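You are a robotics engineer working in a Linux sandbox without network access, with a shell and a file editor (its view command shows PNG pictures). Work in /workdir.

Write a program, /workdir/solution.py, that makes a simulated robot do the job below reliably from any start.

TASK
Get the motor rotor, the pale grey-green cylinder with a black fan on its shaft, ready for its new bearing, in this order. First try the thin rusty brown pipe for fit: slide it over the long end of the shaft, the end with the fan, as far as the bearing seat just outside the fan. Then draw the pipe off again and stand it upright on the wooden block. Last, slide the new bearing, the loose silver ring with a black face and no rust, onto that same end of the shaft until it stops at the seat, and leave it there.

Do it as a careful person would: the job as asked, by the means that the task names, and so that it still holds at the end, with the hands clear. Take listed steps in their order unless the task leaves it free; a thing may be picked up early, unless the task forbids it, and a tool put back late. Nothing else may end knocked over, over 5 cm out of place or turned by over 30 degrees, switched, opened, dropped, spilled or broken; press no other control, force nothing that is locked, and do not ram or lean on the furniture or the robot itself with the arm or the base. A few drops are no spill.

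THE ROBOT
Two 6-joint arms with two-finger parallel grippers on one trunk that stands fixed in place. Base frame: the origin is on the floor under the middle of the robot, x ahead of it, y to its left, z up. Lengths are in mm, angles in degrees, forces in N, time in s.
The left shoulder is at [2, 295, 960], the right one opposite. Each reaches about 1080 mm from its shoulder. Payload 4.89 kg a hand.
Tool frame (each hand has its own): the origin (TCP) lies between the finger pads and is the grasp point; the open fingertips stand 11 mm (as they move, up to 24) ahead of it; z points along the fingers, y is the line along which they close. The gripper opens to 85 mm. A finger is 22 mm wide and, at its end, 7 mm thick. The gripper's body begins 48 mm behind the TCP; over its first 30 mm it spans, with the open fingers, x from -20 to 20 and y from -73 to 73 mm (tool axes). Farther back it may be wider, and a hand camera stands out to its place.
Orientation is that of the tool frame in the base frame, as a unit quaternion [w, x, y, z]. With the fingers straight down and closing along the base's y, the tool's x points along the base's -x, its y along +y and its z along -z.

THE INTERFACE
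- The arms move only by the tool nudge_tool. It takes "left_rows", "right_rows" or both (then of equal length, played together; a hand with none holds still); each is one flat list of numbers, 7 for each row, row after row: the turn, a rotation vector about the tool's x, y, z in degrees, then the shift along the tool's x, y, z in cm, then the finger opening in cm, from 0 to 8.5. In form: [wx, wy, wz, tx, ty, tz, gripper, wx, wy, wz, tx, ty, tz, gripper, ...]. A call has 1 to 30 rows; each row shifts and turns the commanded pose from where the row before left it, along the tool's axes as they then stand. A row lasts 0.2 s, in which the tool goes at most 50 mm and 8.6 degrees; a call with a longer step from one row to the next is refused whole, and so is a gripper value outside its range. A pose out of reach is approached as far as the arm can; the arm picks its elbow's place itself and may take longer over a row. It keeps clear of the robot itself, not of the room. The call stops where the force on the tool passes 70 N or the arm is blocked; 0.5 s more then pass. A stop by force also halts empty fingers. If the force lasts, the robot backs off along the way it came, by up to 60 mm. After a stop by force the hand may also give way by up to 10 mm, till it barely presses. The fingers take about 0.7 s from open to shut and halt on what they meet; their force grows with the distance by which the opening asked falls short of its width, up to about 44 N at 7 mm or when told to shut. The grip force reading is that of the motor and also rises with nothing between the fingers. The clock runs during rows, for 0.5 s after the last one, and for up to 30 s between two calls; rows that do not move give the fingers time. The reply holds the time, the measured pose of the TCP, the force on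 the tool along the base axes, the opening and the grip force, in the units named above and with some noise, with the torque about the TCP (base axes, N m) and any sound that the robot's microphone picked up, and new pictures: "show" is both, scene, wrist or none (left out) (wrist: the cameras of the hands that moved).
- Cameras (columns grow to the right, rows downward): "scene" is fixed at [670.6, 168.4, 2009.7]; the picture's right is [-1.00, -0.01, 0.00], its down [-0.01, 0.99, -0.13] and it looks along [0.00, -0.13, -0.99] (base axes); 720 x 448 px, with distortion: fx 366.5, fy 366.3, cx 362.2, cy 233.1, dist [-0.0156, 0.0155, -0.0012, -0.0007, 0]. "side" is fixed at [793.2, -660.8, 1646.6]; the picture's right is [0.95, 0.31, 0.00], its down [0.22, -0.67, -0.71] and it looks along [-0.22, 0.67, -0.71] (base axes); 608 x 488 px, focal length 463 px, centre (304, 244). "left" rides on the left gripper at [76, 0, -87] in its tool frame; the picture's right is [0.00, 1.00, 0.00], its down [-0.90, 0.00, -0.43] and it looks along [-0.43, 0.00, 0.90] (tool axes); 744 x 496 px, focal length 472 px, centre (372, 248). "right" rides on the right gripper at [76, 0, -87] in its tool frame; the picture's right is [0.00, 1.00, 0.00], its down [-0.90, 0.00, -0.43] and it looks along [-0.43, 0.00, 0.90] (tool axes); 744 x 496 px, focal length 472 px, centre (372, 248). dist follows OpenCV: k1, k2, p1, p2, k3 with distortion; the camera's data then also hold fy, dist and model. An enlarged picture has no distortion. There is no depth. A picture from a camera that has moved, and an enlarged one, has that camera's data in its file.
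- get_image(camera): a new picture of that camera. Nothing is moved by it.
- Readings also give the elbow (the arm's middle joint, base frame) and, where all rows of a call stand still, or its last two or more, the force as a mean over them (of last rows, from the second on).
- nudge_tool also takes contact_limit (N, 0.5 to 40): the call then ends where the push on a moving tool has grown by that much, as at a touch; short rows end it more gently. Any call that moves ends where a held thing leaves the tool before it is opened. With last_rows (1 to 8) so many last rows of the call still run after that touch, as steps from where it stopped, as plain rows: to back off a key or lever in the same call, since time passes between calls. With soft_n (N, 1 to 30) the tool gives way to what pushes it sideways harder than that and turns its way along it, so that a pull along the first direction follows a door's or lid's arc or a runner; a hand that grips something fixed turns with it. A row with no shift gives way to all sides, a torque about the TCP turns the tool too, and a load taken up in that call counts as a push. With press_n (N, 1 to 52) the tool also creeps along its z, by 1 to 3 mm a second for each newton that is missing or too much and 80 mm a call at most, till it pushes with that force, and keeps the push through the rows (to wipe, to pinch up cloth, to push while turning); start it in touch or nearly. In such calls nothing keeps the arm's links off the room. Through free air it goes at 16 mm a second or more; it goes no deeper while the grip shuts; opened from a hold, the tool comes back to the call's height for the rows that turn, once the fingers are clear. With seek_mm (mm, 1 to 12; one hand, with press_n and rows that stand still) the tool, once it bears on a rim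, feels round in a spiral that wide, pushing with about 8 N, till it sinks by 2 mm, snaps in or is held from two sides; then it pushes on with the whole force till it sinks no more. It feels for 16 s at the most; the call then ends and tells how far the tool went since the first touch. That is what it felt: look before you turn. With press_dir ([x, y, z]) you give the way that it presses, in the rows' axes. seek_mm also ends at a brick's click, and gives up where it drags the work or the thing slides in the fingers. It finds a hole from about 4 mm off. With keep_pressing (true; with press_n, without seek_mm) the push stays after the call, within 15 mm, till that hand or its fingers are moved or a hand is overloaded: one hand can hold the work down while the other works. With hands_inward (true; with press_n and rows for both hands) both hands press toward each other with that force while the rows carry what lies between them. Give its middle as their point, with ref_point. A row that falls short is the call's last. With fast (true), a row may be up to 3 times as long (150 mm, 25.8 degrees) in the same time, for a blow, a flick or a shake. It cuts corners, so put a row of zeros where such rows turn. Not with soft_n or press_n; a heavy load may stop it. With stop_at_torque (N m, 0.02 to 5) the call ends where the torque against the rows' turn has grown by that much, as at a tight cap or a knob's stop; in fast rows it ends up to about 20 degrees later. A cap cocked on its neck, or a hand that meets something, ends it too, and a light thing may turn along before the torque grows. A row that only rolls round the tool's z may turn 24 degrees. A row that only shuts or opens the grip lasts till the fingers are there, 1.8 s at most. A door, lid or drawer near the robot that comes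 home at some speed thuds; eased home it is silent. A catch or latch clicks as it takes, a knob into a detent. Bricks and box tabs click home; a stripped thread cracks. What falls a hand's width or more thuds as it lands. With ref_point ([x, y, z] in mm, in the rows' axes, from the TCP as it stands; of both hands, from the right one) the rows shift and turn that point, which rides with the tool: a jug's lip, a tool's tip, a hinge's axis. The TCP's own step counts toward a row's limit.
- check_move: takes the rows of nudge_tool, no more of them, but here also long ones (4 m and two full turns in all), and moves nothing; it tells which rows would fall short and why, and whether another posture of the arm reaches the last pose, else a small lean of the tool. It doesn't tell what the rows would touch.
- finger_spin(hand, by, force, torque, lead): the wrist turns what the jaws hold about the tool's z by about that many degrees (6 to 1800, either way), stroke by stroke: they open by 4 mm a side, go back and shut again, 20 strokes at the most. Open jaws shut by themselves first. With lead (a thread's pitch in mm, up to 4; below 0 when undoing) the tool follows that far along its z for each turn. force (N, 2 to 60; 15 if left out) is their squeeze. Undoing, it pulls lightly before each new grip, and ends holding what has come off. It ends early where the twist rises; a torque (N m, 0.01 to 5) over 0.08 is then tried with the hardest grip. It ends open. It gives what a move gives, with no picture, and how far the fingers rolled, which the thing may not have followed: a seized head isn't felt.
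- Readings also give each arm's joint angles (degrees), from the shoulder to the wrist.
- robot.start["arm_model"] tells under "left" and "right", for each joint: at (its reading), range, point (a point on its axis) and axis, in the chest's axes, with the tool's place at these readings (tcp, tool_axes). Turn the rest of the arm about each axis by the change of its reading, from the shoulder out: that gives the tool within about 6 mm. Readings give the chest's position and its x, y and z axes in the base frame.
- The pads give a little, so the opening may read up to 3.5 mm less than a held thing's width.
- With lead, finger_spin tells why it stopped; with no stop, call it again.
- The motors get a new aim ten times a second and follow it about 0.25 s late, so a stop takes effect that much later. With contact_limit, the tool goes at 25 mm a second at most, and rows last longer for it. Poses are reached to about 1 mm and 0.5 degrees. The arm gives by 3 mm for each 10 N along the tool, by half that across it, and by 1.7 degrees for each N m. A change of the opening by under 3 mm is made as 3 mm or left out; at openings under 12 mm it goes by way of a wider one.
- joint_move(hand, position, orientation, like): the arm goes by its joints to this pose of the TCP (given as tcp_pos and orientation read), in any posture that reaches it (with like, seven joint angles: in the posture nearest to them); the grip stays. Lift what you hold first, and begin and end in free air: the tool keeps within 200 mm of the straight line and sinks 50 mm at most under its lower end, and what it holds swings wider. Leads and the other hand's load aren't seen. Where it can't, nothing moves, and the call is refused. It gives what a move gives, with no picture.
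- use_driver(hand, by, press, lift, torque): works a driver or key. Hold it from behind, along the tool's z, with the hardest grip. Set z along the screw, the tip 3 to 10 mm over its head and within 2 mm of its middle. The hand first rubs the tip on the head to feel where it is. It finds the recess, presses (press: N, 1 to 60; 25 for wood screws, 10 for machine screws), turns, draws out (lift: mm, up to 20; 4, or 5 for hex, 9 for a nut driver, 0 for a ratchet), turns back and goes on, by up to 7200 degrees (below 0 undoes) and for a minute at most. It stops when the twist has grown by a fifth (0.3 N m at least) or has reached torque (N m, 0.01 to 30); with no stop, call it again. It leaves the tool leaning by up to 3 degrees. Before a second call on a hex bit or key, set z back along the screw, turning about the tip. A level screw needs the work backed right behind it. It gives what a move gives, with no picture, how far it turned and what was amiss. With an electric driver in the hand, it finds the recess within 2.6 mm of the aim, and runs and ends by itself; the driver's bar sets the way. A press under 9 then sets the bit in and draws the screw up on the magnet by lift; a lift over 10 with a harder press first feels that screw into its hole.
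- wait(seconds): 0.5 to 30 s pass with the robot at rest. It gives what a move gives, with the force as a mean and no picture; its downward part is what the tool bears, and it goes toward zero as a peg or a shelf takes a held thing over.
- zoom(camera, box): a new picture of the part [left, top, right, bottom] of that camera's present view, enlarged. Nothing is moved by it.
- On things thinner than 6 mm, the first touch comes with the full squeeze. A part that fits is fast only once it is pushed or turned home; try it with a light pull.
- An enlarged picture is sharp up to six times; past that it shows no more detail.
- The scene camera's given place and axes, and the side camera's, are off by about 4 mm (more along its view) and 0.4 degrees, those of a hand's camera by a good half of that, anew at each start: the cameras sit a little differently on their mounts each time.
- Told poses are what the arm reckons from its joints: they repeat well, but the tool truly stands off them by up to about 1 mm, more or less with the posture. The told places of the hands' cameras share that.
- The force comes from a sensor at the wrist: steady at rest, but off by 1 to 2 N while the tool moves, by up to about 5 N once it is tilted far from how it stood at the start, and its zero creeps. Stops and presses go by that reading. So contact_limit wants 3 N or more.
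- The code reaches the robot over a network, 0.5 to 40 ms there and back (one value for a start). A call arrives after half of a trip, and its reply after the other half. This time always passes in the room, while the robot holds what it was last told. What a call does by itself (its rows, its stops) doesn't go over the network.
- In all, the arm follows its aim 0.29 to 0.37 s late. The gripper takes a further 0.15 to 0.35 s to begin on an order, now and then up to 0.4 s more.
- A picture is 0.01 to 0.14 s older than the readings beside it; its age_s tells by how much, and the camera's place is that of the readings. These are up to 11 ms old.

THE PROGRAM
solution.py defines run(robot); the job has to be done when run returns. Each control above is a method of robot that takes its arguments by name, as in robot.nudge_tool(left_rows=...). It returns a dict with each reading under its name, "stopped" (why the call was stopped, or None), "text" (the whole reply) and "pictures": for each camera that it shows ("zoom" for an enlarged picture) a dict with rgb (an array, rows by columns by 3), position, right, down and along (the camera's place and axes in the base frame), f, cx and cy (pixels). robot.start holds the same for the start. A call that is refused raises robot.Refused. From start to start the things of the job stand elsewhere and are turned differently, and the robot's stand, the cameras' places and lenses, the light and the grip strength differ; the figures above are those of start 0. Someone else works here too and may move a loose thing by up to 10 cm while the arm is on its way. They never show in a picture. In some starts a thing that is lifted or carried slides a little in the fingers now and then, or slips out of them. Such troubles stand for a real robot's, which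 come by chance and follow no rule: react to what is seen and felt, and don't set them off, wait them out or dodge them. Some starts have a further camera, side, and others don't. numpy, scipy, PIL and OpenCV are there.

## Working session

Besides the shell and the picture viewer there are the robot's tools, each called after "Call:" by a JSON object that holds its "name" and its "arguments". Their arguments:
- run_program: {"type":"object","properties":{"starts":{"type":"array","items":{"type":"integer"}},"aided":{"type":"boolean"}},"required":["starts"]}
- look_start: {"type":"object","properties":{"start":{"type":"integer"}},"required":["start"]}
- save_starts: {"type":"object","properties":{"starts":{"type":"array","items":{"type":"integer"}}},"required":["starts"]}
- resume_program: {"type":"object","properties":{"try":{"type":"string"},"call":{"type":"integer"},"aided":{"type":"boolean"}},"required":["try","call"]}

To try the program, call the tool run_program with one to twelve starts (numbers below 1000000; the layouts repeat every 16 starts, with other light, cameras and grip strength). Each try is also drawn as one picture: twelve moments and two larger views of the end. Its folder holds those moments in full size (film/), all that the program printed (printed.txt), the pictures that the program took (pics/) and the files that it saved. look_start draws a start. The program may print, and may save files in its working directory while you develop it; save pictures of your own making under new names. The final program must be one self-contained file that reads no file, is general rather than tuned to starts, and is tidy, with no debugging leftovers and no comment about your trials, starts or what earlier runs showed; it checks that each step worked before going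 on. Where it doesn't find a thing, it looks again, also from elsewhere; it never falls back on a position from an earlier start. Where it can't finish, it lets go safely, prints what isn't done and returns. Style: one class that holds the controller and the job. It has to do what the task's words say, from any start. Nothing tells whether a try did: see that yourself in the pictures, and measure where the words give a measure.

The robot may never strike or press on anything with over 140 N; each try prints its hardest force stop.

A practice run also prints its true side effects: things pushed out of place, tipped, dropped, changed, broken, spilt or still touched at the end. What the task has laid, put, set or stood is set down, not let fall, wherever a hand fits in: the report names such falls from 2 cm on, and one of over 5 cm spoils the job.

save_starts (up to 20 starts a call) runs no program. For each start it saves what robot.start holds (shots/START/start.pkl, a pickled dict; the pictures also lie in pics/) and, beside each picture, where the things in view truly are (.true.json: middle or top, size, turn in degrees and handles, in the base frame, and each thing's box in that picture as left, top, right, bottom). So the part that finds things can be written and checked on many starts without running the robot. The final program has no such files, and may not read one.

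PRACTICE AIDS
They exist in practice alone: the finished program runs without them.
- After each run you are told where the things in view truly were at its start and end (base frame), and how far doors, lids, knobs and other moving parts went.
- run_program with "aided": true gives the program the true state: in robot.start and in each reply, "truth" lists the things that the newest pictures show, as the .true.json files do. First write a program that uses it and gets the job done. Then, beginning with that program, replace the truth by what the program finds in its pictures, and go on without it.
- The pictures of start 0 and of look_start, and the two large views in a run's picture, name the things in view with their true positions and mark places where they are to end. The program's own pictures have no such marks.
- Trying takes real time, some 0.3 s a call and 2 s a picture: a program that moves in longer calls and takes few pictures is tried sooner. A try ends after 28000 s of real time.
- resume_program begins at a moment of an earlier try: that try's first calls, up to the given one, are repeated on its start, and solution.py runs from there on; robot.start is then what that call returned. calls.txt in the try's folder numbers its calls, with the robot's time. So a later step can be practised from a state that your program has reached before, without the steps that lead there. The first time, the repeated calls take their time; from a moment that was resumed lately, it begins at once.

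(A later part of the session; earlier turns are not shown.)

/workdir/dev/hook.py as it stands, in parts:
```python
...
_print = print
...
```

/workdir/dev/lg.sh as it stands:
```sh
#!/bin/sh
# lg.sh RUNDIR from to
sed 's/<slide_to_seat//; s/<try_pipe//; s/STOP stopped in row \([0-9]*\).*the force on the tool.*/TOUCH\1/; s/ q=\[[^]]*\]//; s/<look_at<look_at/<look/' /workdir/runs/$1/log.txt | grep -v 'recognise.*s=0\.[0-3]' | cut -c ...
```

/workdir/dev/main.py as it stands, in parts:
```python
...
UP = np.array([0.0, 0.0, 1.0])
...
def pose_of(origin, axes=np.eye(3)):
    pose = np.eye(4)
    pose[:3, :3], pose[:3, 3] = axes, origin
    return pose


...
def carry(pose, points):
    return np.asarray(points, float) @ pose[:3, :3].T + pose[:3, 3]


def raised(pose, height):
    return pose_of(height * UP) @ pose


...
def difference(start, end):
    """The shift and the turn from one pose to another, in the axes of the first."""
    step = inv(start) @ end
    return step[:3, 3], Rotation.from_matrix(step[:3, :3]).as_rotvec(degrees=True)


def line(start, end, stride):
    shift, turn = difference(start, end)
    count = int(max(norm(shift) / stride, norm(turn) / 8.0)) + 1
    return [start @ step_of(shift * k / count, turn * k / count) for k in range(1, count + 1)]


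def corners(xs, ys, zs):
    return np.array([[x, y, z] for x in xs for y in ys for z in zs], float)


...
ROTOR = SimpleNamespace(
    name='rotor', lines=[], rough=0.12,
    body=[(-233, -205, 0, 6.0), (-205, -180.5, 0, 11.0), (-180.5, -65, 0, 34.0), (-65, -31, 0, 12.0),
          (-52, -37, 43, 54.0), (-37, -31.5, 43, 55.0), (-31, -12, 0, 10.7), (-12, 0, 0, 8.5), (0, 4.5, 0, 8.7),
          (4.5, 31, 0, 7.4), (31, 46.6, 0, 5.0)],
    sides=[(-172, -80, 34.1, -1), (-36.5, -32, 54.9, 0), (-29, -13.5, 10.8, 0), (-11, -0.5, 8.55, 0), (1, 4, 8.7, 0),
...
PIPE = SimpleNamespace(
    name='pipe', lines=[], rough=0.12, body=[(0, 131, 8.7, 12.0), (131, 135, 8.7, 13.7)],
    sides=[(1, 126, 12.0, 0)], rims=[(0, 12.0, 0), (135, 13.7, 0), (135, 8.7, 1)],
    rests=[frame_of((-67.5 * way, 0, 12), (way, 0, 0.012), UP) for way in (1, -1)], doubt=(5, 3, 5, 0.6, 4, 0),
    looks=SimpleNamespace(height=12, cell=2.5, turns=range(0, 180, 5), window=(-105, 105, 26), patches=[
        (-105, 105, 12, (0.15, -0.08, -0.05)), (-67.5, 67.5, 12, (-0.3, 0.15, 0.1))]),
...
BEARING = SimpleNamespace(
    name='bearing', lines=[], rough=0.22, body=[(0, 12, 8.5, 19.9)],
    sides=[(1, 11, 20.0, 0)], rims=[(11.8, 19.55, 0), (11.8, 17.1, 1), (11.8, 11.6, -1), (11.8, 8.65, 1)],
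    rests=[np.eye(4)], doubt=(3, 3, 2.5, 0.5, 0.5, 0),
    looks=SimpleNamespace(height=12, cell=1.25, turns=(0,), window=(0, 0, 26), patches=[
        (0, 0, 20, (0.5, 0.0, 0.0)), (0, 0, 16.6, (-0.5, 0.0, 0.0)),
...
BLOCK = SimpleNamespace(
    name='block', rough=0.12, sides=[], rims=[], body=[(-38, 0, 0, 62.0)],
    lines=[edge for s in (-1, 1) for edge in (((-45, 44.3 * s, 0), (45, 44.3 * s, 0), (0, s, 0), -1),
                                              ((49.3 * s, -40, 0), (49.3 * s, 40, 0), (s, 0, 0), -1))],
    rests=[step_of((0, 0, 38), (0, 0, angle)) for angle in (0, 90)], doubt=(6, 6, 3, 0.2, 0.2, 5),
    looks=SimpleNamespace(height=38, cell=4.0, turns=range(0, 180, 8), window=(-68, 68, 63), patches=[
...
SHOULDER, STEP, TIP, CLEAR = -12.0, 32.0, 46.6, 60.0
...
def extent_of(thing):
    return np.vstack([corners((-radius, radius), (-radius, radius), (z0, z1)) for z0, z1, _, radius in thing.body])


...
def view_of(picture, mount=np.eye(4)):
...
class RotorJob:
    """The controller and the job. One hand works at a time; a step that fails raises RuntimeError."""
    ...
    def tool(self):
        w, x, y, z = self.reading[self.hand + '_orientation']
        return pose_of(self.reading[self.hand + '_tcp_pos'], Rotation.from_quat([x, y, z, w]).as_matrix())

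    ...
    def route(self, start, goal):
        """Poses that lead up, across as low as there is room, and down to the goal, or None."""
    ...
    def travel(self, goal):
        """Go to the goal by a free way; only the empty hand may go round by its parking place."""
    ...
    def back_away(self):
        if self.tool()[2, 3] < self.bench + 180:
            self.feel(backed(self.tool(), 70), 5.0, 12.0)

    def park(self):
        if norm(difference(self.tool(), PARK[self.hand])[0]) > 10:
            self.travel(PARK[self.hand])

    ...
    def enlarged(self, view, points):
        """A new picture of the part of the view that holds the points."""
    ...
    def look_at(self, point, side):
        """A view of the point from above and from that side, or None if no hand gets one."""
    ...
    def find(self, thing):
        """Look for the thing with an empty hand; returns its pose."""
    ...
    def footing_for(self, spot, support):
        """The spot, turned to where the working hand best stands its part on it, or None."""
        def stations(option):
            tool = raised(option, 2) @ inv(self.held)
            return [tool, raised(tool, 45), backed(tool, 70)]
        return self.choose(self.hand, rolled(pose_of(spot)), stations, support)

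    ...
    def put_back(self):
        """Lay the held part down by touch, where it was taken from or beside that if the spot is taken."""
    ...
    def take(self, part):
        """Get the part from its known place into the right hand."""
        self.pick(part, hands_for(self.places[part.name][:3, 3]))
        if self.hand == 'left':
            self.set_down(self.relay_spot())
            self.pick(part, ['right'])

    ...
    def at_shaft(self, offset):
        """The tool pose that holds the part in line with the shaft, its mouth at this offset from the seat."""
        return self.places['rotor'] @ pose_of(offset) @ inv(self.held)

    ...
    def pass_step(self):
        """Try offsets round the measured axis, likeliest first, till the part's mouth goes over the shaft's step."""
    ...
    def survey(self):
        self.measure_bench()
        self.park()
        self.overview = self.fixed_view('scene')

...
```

View /workdir/runs/015_start14/film.png

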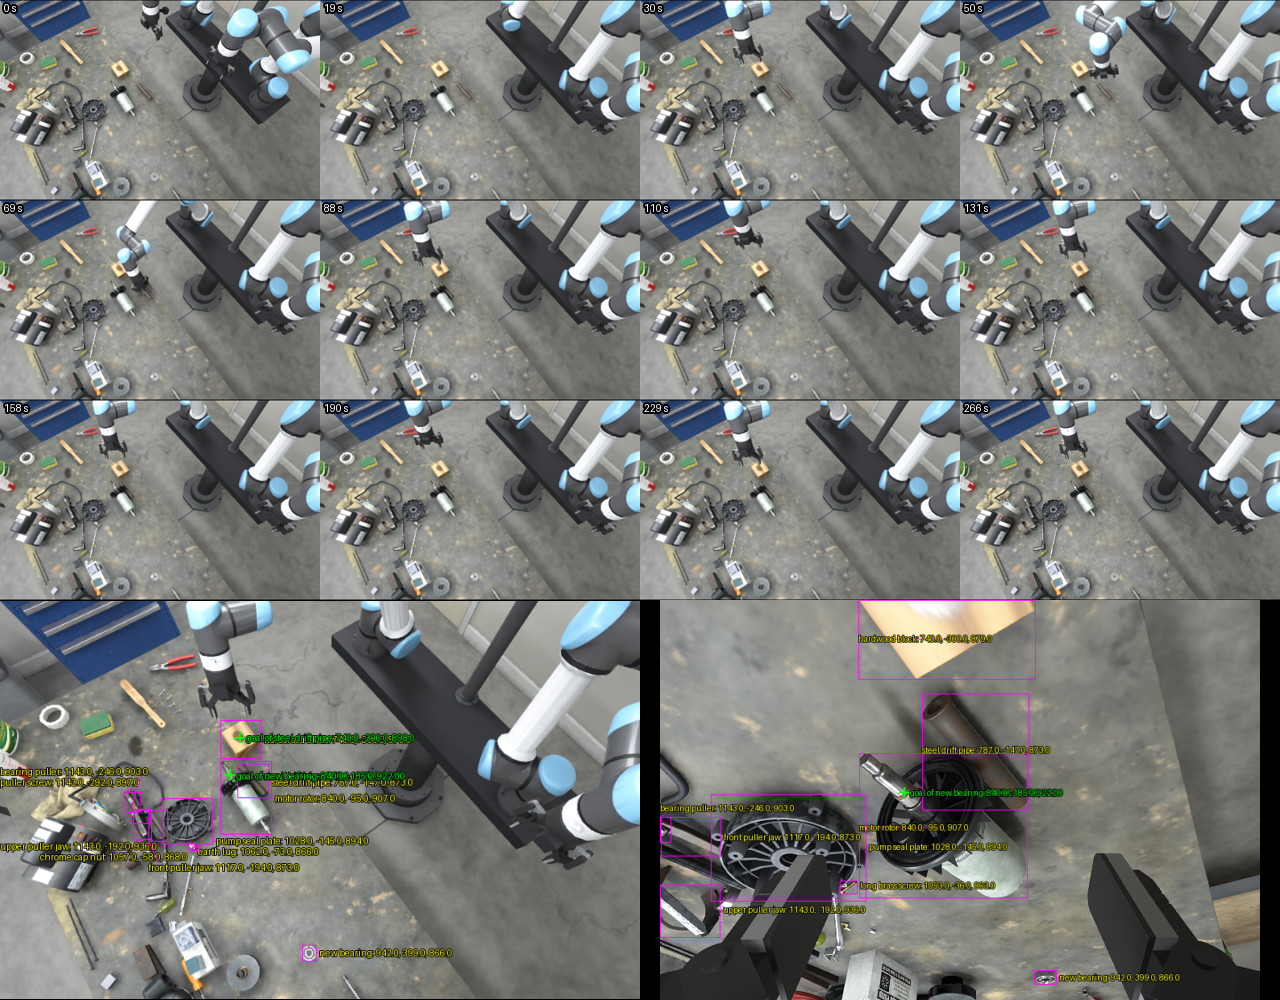

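```bash
cd /workdir; dev/lg.sh 015_start12 1 400 | grep -v "rotor recognise\|block recognise\|like\|<look\|<park\|pass_step" | awk '/recognise/{last=$0; next} {if(last){print last; last=""} print}' | sed 's/ F=\[[^]]*\]//; s/ moved.*//' | cut -c1-135 | sed -n '12,140p' | grep -v "move<pick\|feel<pick\|let_go<set_down"
```

```text
  74.5 r set_fingers<pick<take n=1 at [696.3, -125.3, 888.3] w=24.0 
## Setback: the pipe has left the fingers. bench 859.5
  79.5 r feel<back_away<empty_hand n=15 at [699.4, -159.2, 994.7] w=0.0 
  fit052 pipe recognise<find<slide_on s=0.77 at [685.  -50.6 870.7] z [0.119, -0.993, 0.012]
 110.6 r travel<pick<take n=11 at [697.6, -153.4, 941.1] w=60.0 
  fit053 pipe confirm<pick<take s=0.83 at [684.7 -50.9 871.6] z [0.116, -0.993, 0.016]
 119.4 r feel<just_off_bench<pick n=18 at [693.7, -124.9, 882.0] w=60.4 TOUCH14
 121.9 r set_fingers<pick<take n=1 at [693.6, -125.3, 888.1] w=24.0 
  fit054 pipe measure_hold<pick<take s=0.79 at [684.8 -51.  916.1] z [0.116, -0.993, 0.016]
  fit055 pipe measure_hold<pick<take s=0.78 at [684.7 -51.1 916.5] z [0.117, -0.993, 0.014]
 127.3 r travel<bring_to_shaft<slide_on n=17 at [712.5, -159.2, 1007.9] w=0.0 STOP stopped in row 5 (right hand): the held thing left t
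## Setback: the pipe has left the fingers. bench 859.5
 131.0 r feel<back_away<empty_hand n=15 at [714.0, -192.8, 1070.0] w=0.0 
  fit083 pipe recognise<find<slide_on s=0.81 at [683.7 -50.7 870.3] z [0.128, -0.992, 0.014]
 163.1 r travel<pick<take n=14 at [698.3, -155.0, 941.0] w=60.0 
  fit084 pipe confirm<pick<take s=0.82 at [683.7 -51.3 871.6] z [0.127, -0.992, 0.017]
 171.6 r feel<just_off_bench<pick n=18 at [693.8, -125.6, 881.8] w=60.0 TOUCH13
 173.9 r set_fingers<pick<take n=1 at [693.1, -126.4, 887.4] w=24.0 
  fit085 pipe measure_hold<pick<take s=0.86 at [682.8 -50.7 916.4] z [0.125, -0.992, 0.017]
  fit086 pipe measure_hold<pick<take s=0.86 at [682.8 -50.8 916.6] z [0.126, -0.992, 0.016]
 182.0 r travel<bring_to_shaft<slide_on n=17 at [838.8, -382.4, 948.2] w=24.0 mouth [ -0.73 -11.94  72.48] 
 183.6 r feel<bring_to_shaft<slide_on n=5 at [840.2, -366.3, 945.8] w=24.0 mouth [  1.32 -12.13  56.24] 
  fit087 pipe measure_hold<bring_to_shaft<slide_on s=0.85 at [ 843.5 -294.   919.2] z [-0.006, -0.987, 0.163]
  fit088 pipe measure_hold<bring_to_shaft<slide_on s=0.85 at [ 843.4 -294.   919.2] z [-0.006, -0.987, 0.163]
  fit089 rotor confirm<bring_to_shaft<slide_on s=0.78 at [ 839.7 -236.7  922. ] z [0.0, -0.986, 0.167]
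 195.4 r feel<slide<slide_home n=7 at [835.9, -315.5, 950.2] w=24.0 mouth [-0.93  0.88  6.56] 
 199.7 r feel<slide<slide_home n=23 at [836.7, -297.1, 946.8] w=24.0 mouth [ -0.19  -0.1  -12.05] TOUCH19
 201.0 r feel<slide<slide_home n=7 at [836.6, -297.1, 947.0] w=24.0 mouth [ -0.11   0.32 -12.06] TOUCH3
  fit090 pipe measure_hold s=0.85 at [ 839.5 -224.2  919.7] z [0.0, -0.987, 0.164]
  fit091 pipe measure_hold s=0.84 at [ 839.5 -224.2  919.6] z [0.0, -0.987, 0.164]
## Done: trying the pipe on the shaft. bench 859.5
 207.7 r feel<draw_off<stand_pipe n=20 at [836.3, -374.6, 960.6] w=24.0 mouth [-0.36  0.7  66.06] 
 212.1 r travel<set_down<stand_pipe n=16 at [721.2, -340.3, 1020.5] w=24.0 
  fit092 pipe measure_hold<set_down<stand_pipe s=0.92 at [ 730.5 -350.7  943.6] z [0.005, -0.004, 1.0]
  fit093 pipe measure_hold<set_down<stand_pipe s=0.92 at [ 730.5 -350.7  943.6] z [0.005, -0.004, 1.0]
 215.2 r move<set_down<stand_pipe n=2 at [722.1, -341.2, 990.0] w=24.0 
 218.4 r feel<set_down<stand_pipe n=16 at [721.7, -341.2, 974.8] w=24.0 TOUCH13
 224.7 r feel<back_away<let_go n=15 at [678.3, -298.4, 1010.2] w=60.4 
  fit094 pipe confirm<stand_pipe s=0.90 at [ 731.6 -351.5  897.6] z [-0.003, 0.001, 1.0]
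## Done: standing the pipe on the block. bench 859.5
  fit110 bearing recognise<find<slide_on s=0.79 at [829.8 326.1 859.6] z [-0.0, 0.0, 1.0]
 257.8 l travel<pick<take n=17 at [819.2, 284.5, 933.4] w=60.4 
  fit111 bearing confirm<pick<take s=0.84 at [830.2 326.2 860.4] z [-0.001, -0.0, 1.0]
 266.0 l feel<just_off_bench<pick n=17 at [828.8, 320.5, 882.2] w=60.4 TOUCH11
 268.9 l set_fingers<pick<take n=1 at [828.3, 321.5, 887.1] w=40.0 
  fit112 bearing measure_hold<pick<take s=0.85 at [830.3 326.  904.5] z [-0.005, 0.0, 1.0]
  fit113 bearing measure_hold<pick<take s=0.83 at [830.4 326.1 904. ] z [-0.005, 0.0, 1.0]
 276.6 l travel<set_down<take n=20 at [762.2, 68.4, 931.8] w=0.0 STOP stopped in row 12 (left hand): the held thing left the tool;
## Setback: the bearing has left the fingers. bench 859.5
 280.1 l feel<back_away<empty_hand n=14 at [734.1, 36.2, 986.8] w=0.0 
  fit130 bearing recognise<find<slide_on s=0.83 at [768.2 120.7 858.8] z [-0.0, 0.001, 1.0]
 312.0 r travel<pick<take n=20 at [726.7, 131.9, 932.7] w=60.4 
  fit131 bearing confirm<pick<take s=0.92 at [768.1 121.1 859.1] z [-0.001, 0.001, 1.0]
 320.2 r feel<just_off_bench<pick n=18 at [763.0, 123.3, 881.7] w=60.4 TOUCH11
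 322.7 r set_fingers<pick<take n=1 at [762.4, 122.5, 886.1] w=0.0 
 324.2 r set_fingers<pick<take n=1 at [762.3, 122.5, 886.2] w=60.9 
## Setback: the fingers missed the bearing. bench 859.5
 327.6 r feel<back_away<empty_hand n=14 at [720.8, 133.6, 941.3] w=60.9 
  fit151 bearing recognise<find<slide_on s=0.67 at [793.3 214.1 858.8] z [0.0, 0.001, 1.0]
 363.2 l travel<pick<take n=24 at [804.2, 255.8, 931.5] w=60.0 
  fit152 bearing confirm<pick<take s=0.85 at [794.1 215.  859.6] z [0.0, 0.002, 1.0]
 371.4 l feel<just_off_bench<pick n=19 at [795.6, 220.5, 882.0] w=60.0 TOUCH11
 374.3 l set_fingers<pick<take n=1 at [795.6, 220.3, 886.0] w=40.0 
  fit153 bearing measure_hold<pick<take s=0.83 at [794.9 214.4 904.5] z [-0.005, 0.006, 1.0]
  fit154 bearing measure_hold<pick<take s=0.81 at [794.9 214.4 904.4] z [-0.005, 0.006, 1.0]
 382.3 l travel<set_down<take n=16 at [720.6, -103.1, 930.9] w=40.0 
  fit155 bearing measure_hold<set_down<take s=0.86 at [ 720.8 -108.6  903.8] z [0.0, -0.002, 1.0]
  fit156 bearing measure_hold<set_down<take s=0.86 at [ 720.8 -108.6  903.7] z [0.0, -0.002, 1.0]
 385.3 l move<set_down<take n=2 at [719.9, -102.4, 900.9] w=40.0 
 387.3 l feel<set_down<take n=17 at [719.7, -101.9, 895.1] w=39.6 TOUCH7
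## Setback: the bearing found no footing where it should. bench 859.5
 389.4 l travel<put_back<empty_hand n=16 at [748.7, 19.1, 929.8] w=0.0 STOP stopped in row 7 (left hand): the held thing left the tool;
## Setback: the bearing has left the fingers. bench 859.5
 393.1 l feel<back_away<empty_hand n=15 at [752.3, 60.2, 987.3] w=0.0 
  fit173 bearing recognise<find<slide_on s=0.86 at [734.5 -37.5 860. ] z [-0.001, -0.001, 1.0]
 420.7 r travel<pick<take n=15 at [712.2, -0.7, 933.4] w=60.4 
  fit174 bearing confirm<pick<take s=0.90 at [734.9 -37.  859.5] z [-0.001, -0.001, 1.0]
 428.8 r feel<just_off_bench<pick n=18 at [732.7, -32.0, 881.5] w=60.4 TOUCH10
 431.5 r set_fingers<pick<take n=1 at [731.5, -32.2, 886.5] w=39.6 
  fit175 bearing measure_hold<pick<take s=0.82 at [733.7 -37.4 901.7] z [-0.001, -0.0, 1.0]
  fit176 bearing measure_hold<pick<take s=0.89 at [733.7 -37.3 899.6] z [-0.001, -0.0, 1.0]
 440.1 r travel<bring_to_shaft<slide_on n=21 at [852.2, -330.7, 980.1] w=39.6 
 441.5 r feel<bring_to_shaft<slide_on n=4 at [852.0, -316.9, 975.9] w=39.6 mouth [ 0.27 37.31 56.91] 
  fit177 bearing measure_hold<bring_to_shaft<slide_on s=0.69 at [ 849.8 -286.   964.1] z [0.001, -0.987, 0.163]
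  fit178 bearing measure_hold<bring_to_shaft<slide_on s=0.70 at [ 849.8 -285.3  964. ] z [0.001, -0.987, 0.163]
  fit179 rotor confirm<bring_to_shaft<slide_on s=0.83 at [ 839.6 -236.1  921.9] z [-0.0, -0.986, 0.164]
 453.0 r feel<slide<slide_home n=7 at [841.8, -272.5, 934.9] w=39.6 mouth [-0.06  0.13  5.68] 
 455.7 r feel<slide<slide_home n=22 at [842.3, -264.8, 933.7] w=39.6 mouth [ 0.3   0.34 -2.11] TOUCH11
 456.9 r feel<slide<slide_home n=15 at [842.3, -264.8, 933.7] w=39.6 mouth [ 0.3   0.34 -2.11] TOUCH4
 458.8 r set_fingers<let_go<fit_bearing n=1 at [842.2, -264.7, 933.7] w=46.1 mouth [ 0.38  0.21 -2.18] 
 460.0 r set_fingers<let_go<fit_bearing n=1 at [842.1, -264.8, 933.8] w=60.0 mouth [ 0.51  0.36 -2.09] 
 463.5 r feel<back_away<let_go n=14 at [853.0, -312.3, 983.7] w=60.0 mouth [ 0.12 43.16 52.96] 
 464.7 r move<push_home<fit_bearing n=3 at [840.9, -320.6, 941.0] w=28.1 mouth [-0.35 -0.32 60.06] 
 468.8 r feel<slide<slide_home n=17 at [841.1, -279.7, 934.5] w=28.1 mouth [ 0.15  0.08 18.64] 
 471.5 r feel<slide<slide_home n=23 at [841.2, -270.6, 933.0] w=28.1 mouth [0.35 0.03 9.43] TOUCH11
 472.9 r feel<slide<slide_home n=15 at [841.2, -270.1, 933.4] w=28.1 mouth [0.23 0.49 9.01] TOUCH4
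 476.5 r feel<back_away<push_home n=15 at [852.0, -318.1, 983.4] w=28.1 mouth [-0.44 43.27 64.57] 
  fit180 bearing confirm<fit_bearing s=0.84 at [ 839.7 -236.9  922.3] z [0.001, -0.983, 0.185]
## Done: sliding the bearing to its seat. bench 859.5
  fit191 pipe recognise<find<pipe_stands s=0.85 at [ 731.9 -352.   898.3] z [-0.0, -0.0, 1.0]
## Done: seeing that the pipe still stands. bench 859.5
```

```bash
cd /workdir; for s in 9 10 11 12 13 15 16; do echo == $s; grep "push_home\|confirm<fit_bearing" runs/015_start$s/log.txt | sed 's/ q=\[[^]]*\]//; s/STOP.*/T/' | grep "T$\|confirm" | tail -n 2| cut -c1-170; grep -c "pass_step.*STOP" runs/015_start$s/log.txt; done; grep -B8 -A8 "Setback" runs/015_start13/log.txt | grep "bearing\|pick" | cut -c1-150;  grep -B1 -A22 "Setback" runs/015_start9/log.txt | grep "bearing\|left the" | cut -c1-150
```

```text
== 9
  fit086 bearing confirm<fit_bearing s=0.85 at [ 839.7 -188.2  921.4] z [0.002, -0.983, 0.185] moved [ 0.5  -0.87  2.08 -1.04 -0.22]
0
== 10
  fit064 bearing confirm<fit_bearing s=0.85 at [ 840.4 -138.   923. ] z [0.007, -0.983, 0.182] moved [ 0.06  0.42  1.28 -1.29 -0.13]
0
== 11
  fit062 bearing confirm<fit_bearing s=0.77 at [ 838.7 -186.7  921.9] z [0.004, -0.985, 0.175] moved [-0.23  0.23  1.07 -0.8  -0.25]
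0
== 12
  fit180 bearing confirm<fit_bearing s=0.84 at [ 839.7 -236.9  922.3] z [0.001, -0.983, 0.185] moved [-0.    0.3   0.82 -1.16 -0.27]
0
== 13
  fit081 bearing confirm<fit_bearing s=0.82 at [ 839.6 -186.5  921.9] z [0.002, -0.983, 0.183] moved [ 0.05  0.44  1.13 -1.15 -0.22]
0
== 15
  fit063 bearing confirm<fit_bearing s=0.85 at [ 840.1 -186.9  922.3] z [-0.0, -0.984, 0.181] moved [ 0.1   0.09  0.86 -1.13 -0.21]
0
== 16
  fit067 bearing confirm<fit_bearing s=0.78 at [ 840.5 -187.6  922. ] z [0.001, -0.985, 0.172] moved [-0.01  0.27  0.82 -0.89 -0.33]
0
  like bearing [[785.0, 426.0]]
  like bearing [[785.0, 430.0]]
  fit050 bearing recognise<find<slide_on s=0.95 at [784.6 429.9 860.1] z [-0.001, 0.0, 1.0] moved [-0.37 -0.07 -0.14 -0.02 -0.03]
  fit051 bearing recognise<find<slide_on s=0.85 at [784.3 430.  860.1] z [-0.001, 0.0, 1.0] moved [-0.29  0.03 -0.01 -0.   -0.01]
 147.7 l travel<pick<take n=11 at [795.7, 389.5, 933.9] F=[-1.1, -0.9, -1.6] w=60.5 q=[3, 46, 59, 92, 126, -68] 
  fit052 bearing confirm<pick<take s=0.00 at [784.8 430.2 860.1] z [-0.001, 0.0, 1.0] moved [-0.51 -0.13  0.03  0.   -0.  ]
## Setback: the bearing is not seen where it should be. bench 860.25
 214.2 r travel<bring_to_shaft<slide_on n=20 at [715.3, -57.0, 1004.6] F=[0.8, -0.3, 1.0] w=0.7 q=[30, 35, 75, 122, 126, -109] STOP stopped in row 4 (
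## Setback: the bearing has left the fingers. bench 859.5
  like bearing [[725.0, -58.0]]
```

```bash
cd /workdir; for s in 9 10 11 13 15 16; do grep -B1 "back_away<push_home" runs/015_start$s/log.txt | head -1 | sed 's/.*mouth//' | cut -c1-22; done
cat > dev/droptest.py <<'EOF'


def _pack(v): return dict(vars(v), rgb=cv2.imencode('.png', v.rgb.astype(np.uint8))[1], hidden=cv2.imencode('.png', v.hidden)[1])
def _drop(job, goal, lo, hi, rng):
    part = job.part
    poses = job.route(job.tool(), goal)
    path = [pose for a, b in zip(poses, poses[1:]) for pose in line(a, b, 30.0)]
    k = int(len(path) * rng.uniform(lo, hi))
    rows, last = [], job.tool()
    for i, pose in enumerate(path[:k + 3]):
        shift, turn = difference(last, pose); last = pose
        rows += [*turn, *shift / 10, 0.0 if i < k else (part.width + 6) / 10]
    job.reading = job.robot.nudge_tool(right_rows=[float(v) for v in rows[:210]])
    job.places[part.name] = job.tool() @ job.held; job.part = None; job.opening['right'] = part.width + 6
    return f'row {k}/{len(path)}'
def _record(job, part, what):
    last = job.places[part.name]; middle = extent_of(part).mean(0)
    job.back_away(); views = []
    views.append(job.look_at(carry(last, middle), UP))
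    job.park()
    r = job.robot.get_image(camera='scene'); scene = view_of(r['pictures']['scene'])
    t = [x for x in r['truth'] if x['name'] == {'pipe': 'steel drift pipe', 'bearing': 'new bearing'}[part.name]]
    seat = job.places['rotor'][:3, 3]
    if t:
        c = np.array(t[0]['centre']); job.places[part.name] = pose_of((0, 0, 0))
        _print('DROP', part.name, what, 'left at', (carry(last, middle) - seat).round(), 'lies', (c - seat).round()[:2], 'h', c[2] - 860, 'tilt', t[0].get('tilt'), 'yaw', t[0].get('yaw'))
        if c[2] > 800:
            v = job.look_at(c, UP); views += [v, job.enlarged(v, c + corners(*[(-1, 1)] * 3) * (75 if part is PIPE else 25))]
            for side in ((0, -1, 0), (-1, 0, 0)):
                v = job.look_at(c, np.array(side, float))
                if v is not None: views.append(v)
            job.places[part.name] = pose_of(c - [0, 0, 60 if part is PIPE else 6]) if part is BEARING else pose_of((0, 0, 0))
    else:
        _print('DROP', part.name, what, 'left at', (carry(last, middle) - seat).round(), 'gone'); job.places[part.name] = pose_of((0, 0, 0))
    _pickle.dump(dict(name=part.name, truth=t, last=last, places=dict(job.places), bench=job.bench, scene=_pack(scene), views=[_pack(v) for v in views if v is not None]), open(f'drop_{part.name}.pkl', 'wb'))
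def run(robot):
    rng = np.random.default_rng(int(abs(sum(robot.start['left_tcp_pos']) * 1000)) + int(robot.start['pictures']['left']['rgb'].sum()))
    job = RotorJob(robot); job.survey(); job.find(BLOCK); job.find(ROTOR)
    for part in (PIPE, BEARING):
        what = 'slipped'
        try:
            job.find(part); job.take(part)
            goal = job.at_shaft((0, part.perch, CLEAR + 12))
            if part is PIPE and rng.random() < 0.45:
                job.travel(goal)
                top = job.places['block'][:3, 3] - [8, 0, 0]
                what = 'to block ' + _drop(job, raised(job.footing_for(top, BLOCK), 20) @ inv(job.held), 0.0, 1.0, rng)
            else:
                what = 'to shaft ' + _drop(job, goal, 0.2, 1.0, rng)
        except RuntimeError as e:
            what = str(e)
            if job.part is not None: job.put_back()
        _record(job, part, what)
EOF
cat dev/main.py dev/hook.py dev/droptest.py > solution.py; python3 -m py_compile solution.py
```

```text
 [ 0.36 -0.39 12.07] S
 [0.43 0.26 9.56] STOP
 [-0.69 -0.21 10.75] S
 [ 0.39  0.51 10.85] S
 [-0.12  0.23 10.44] S
 [ 0.73 -1.03  9.44] S
```

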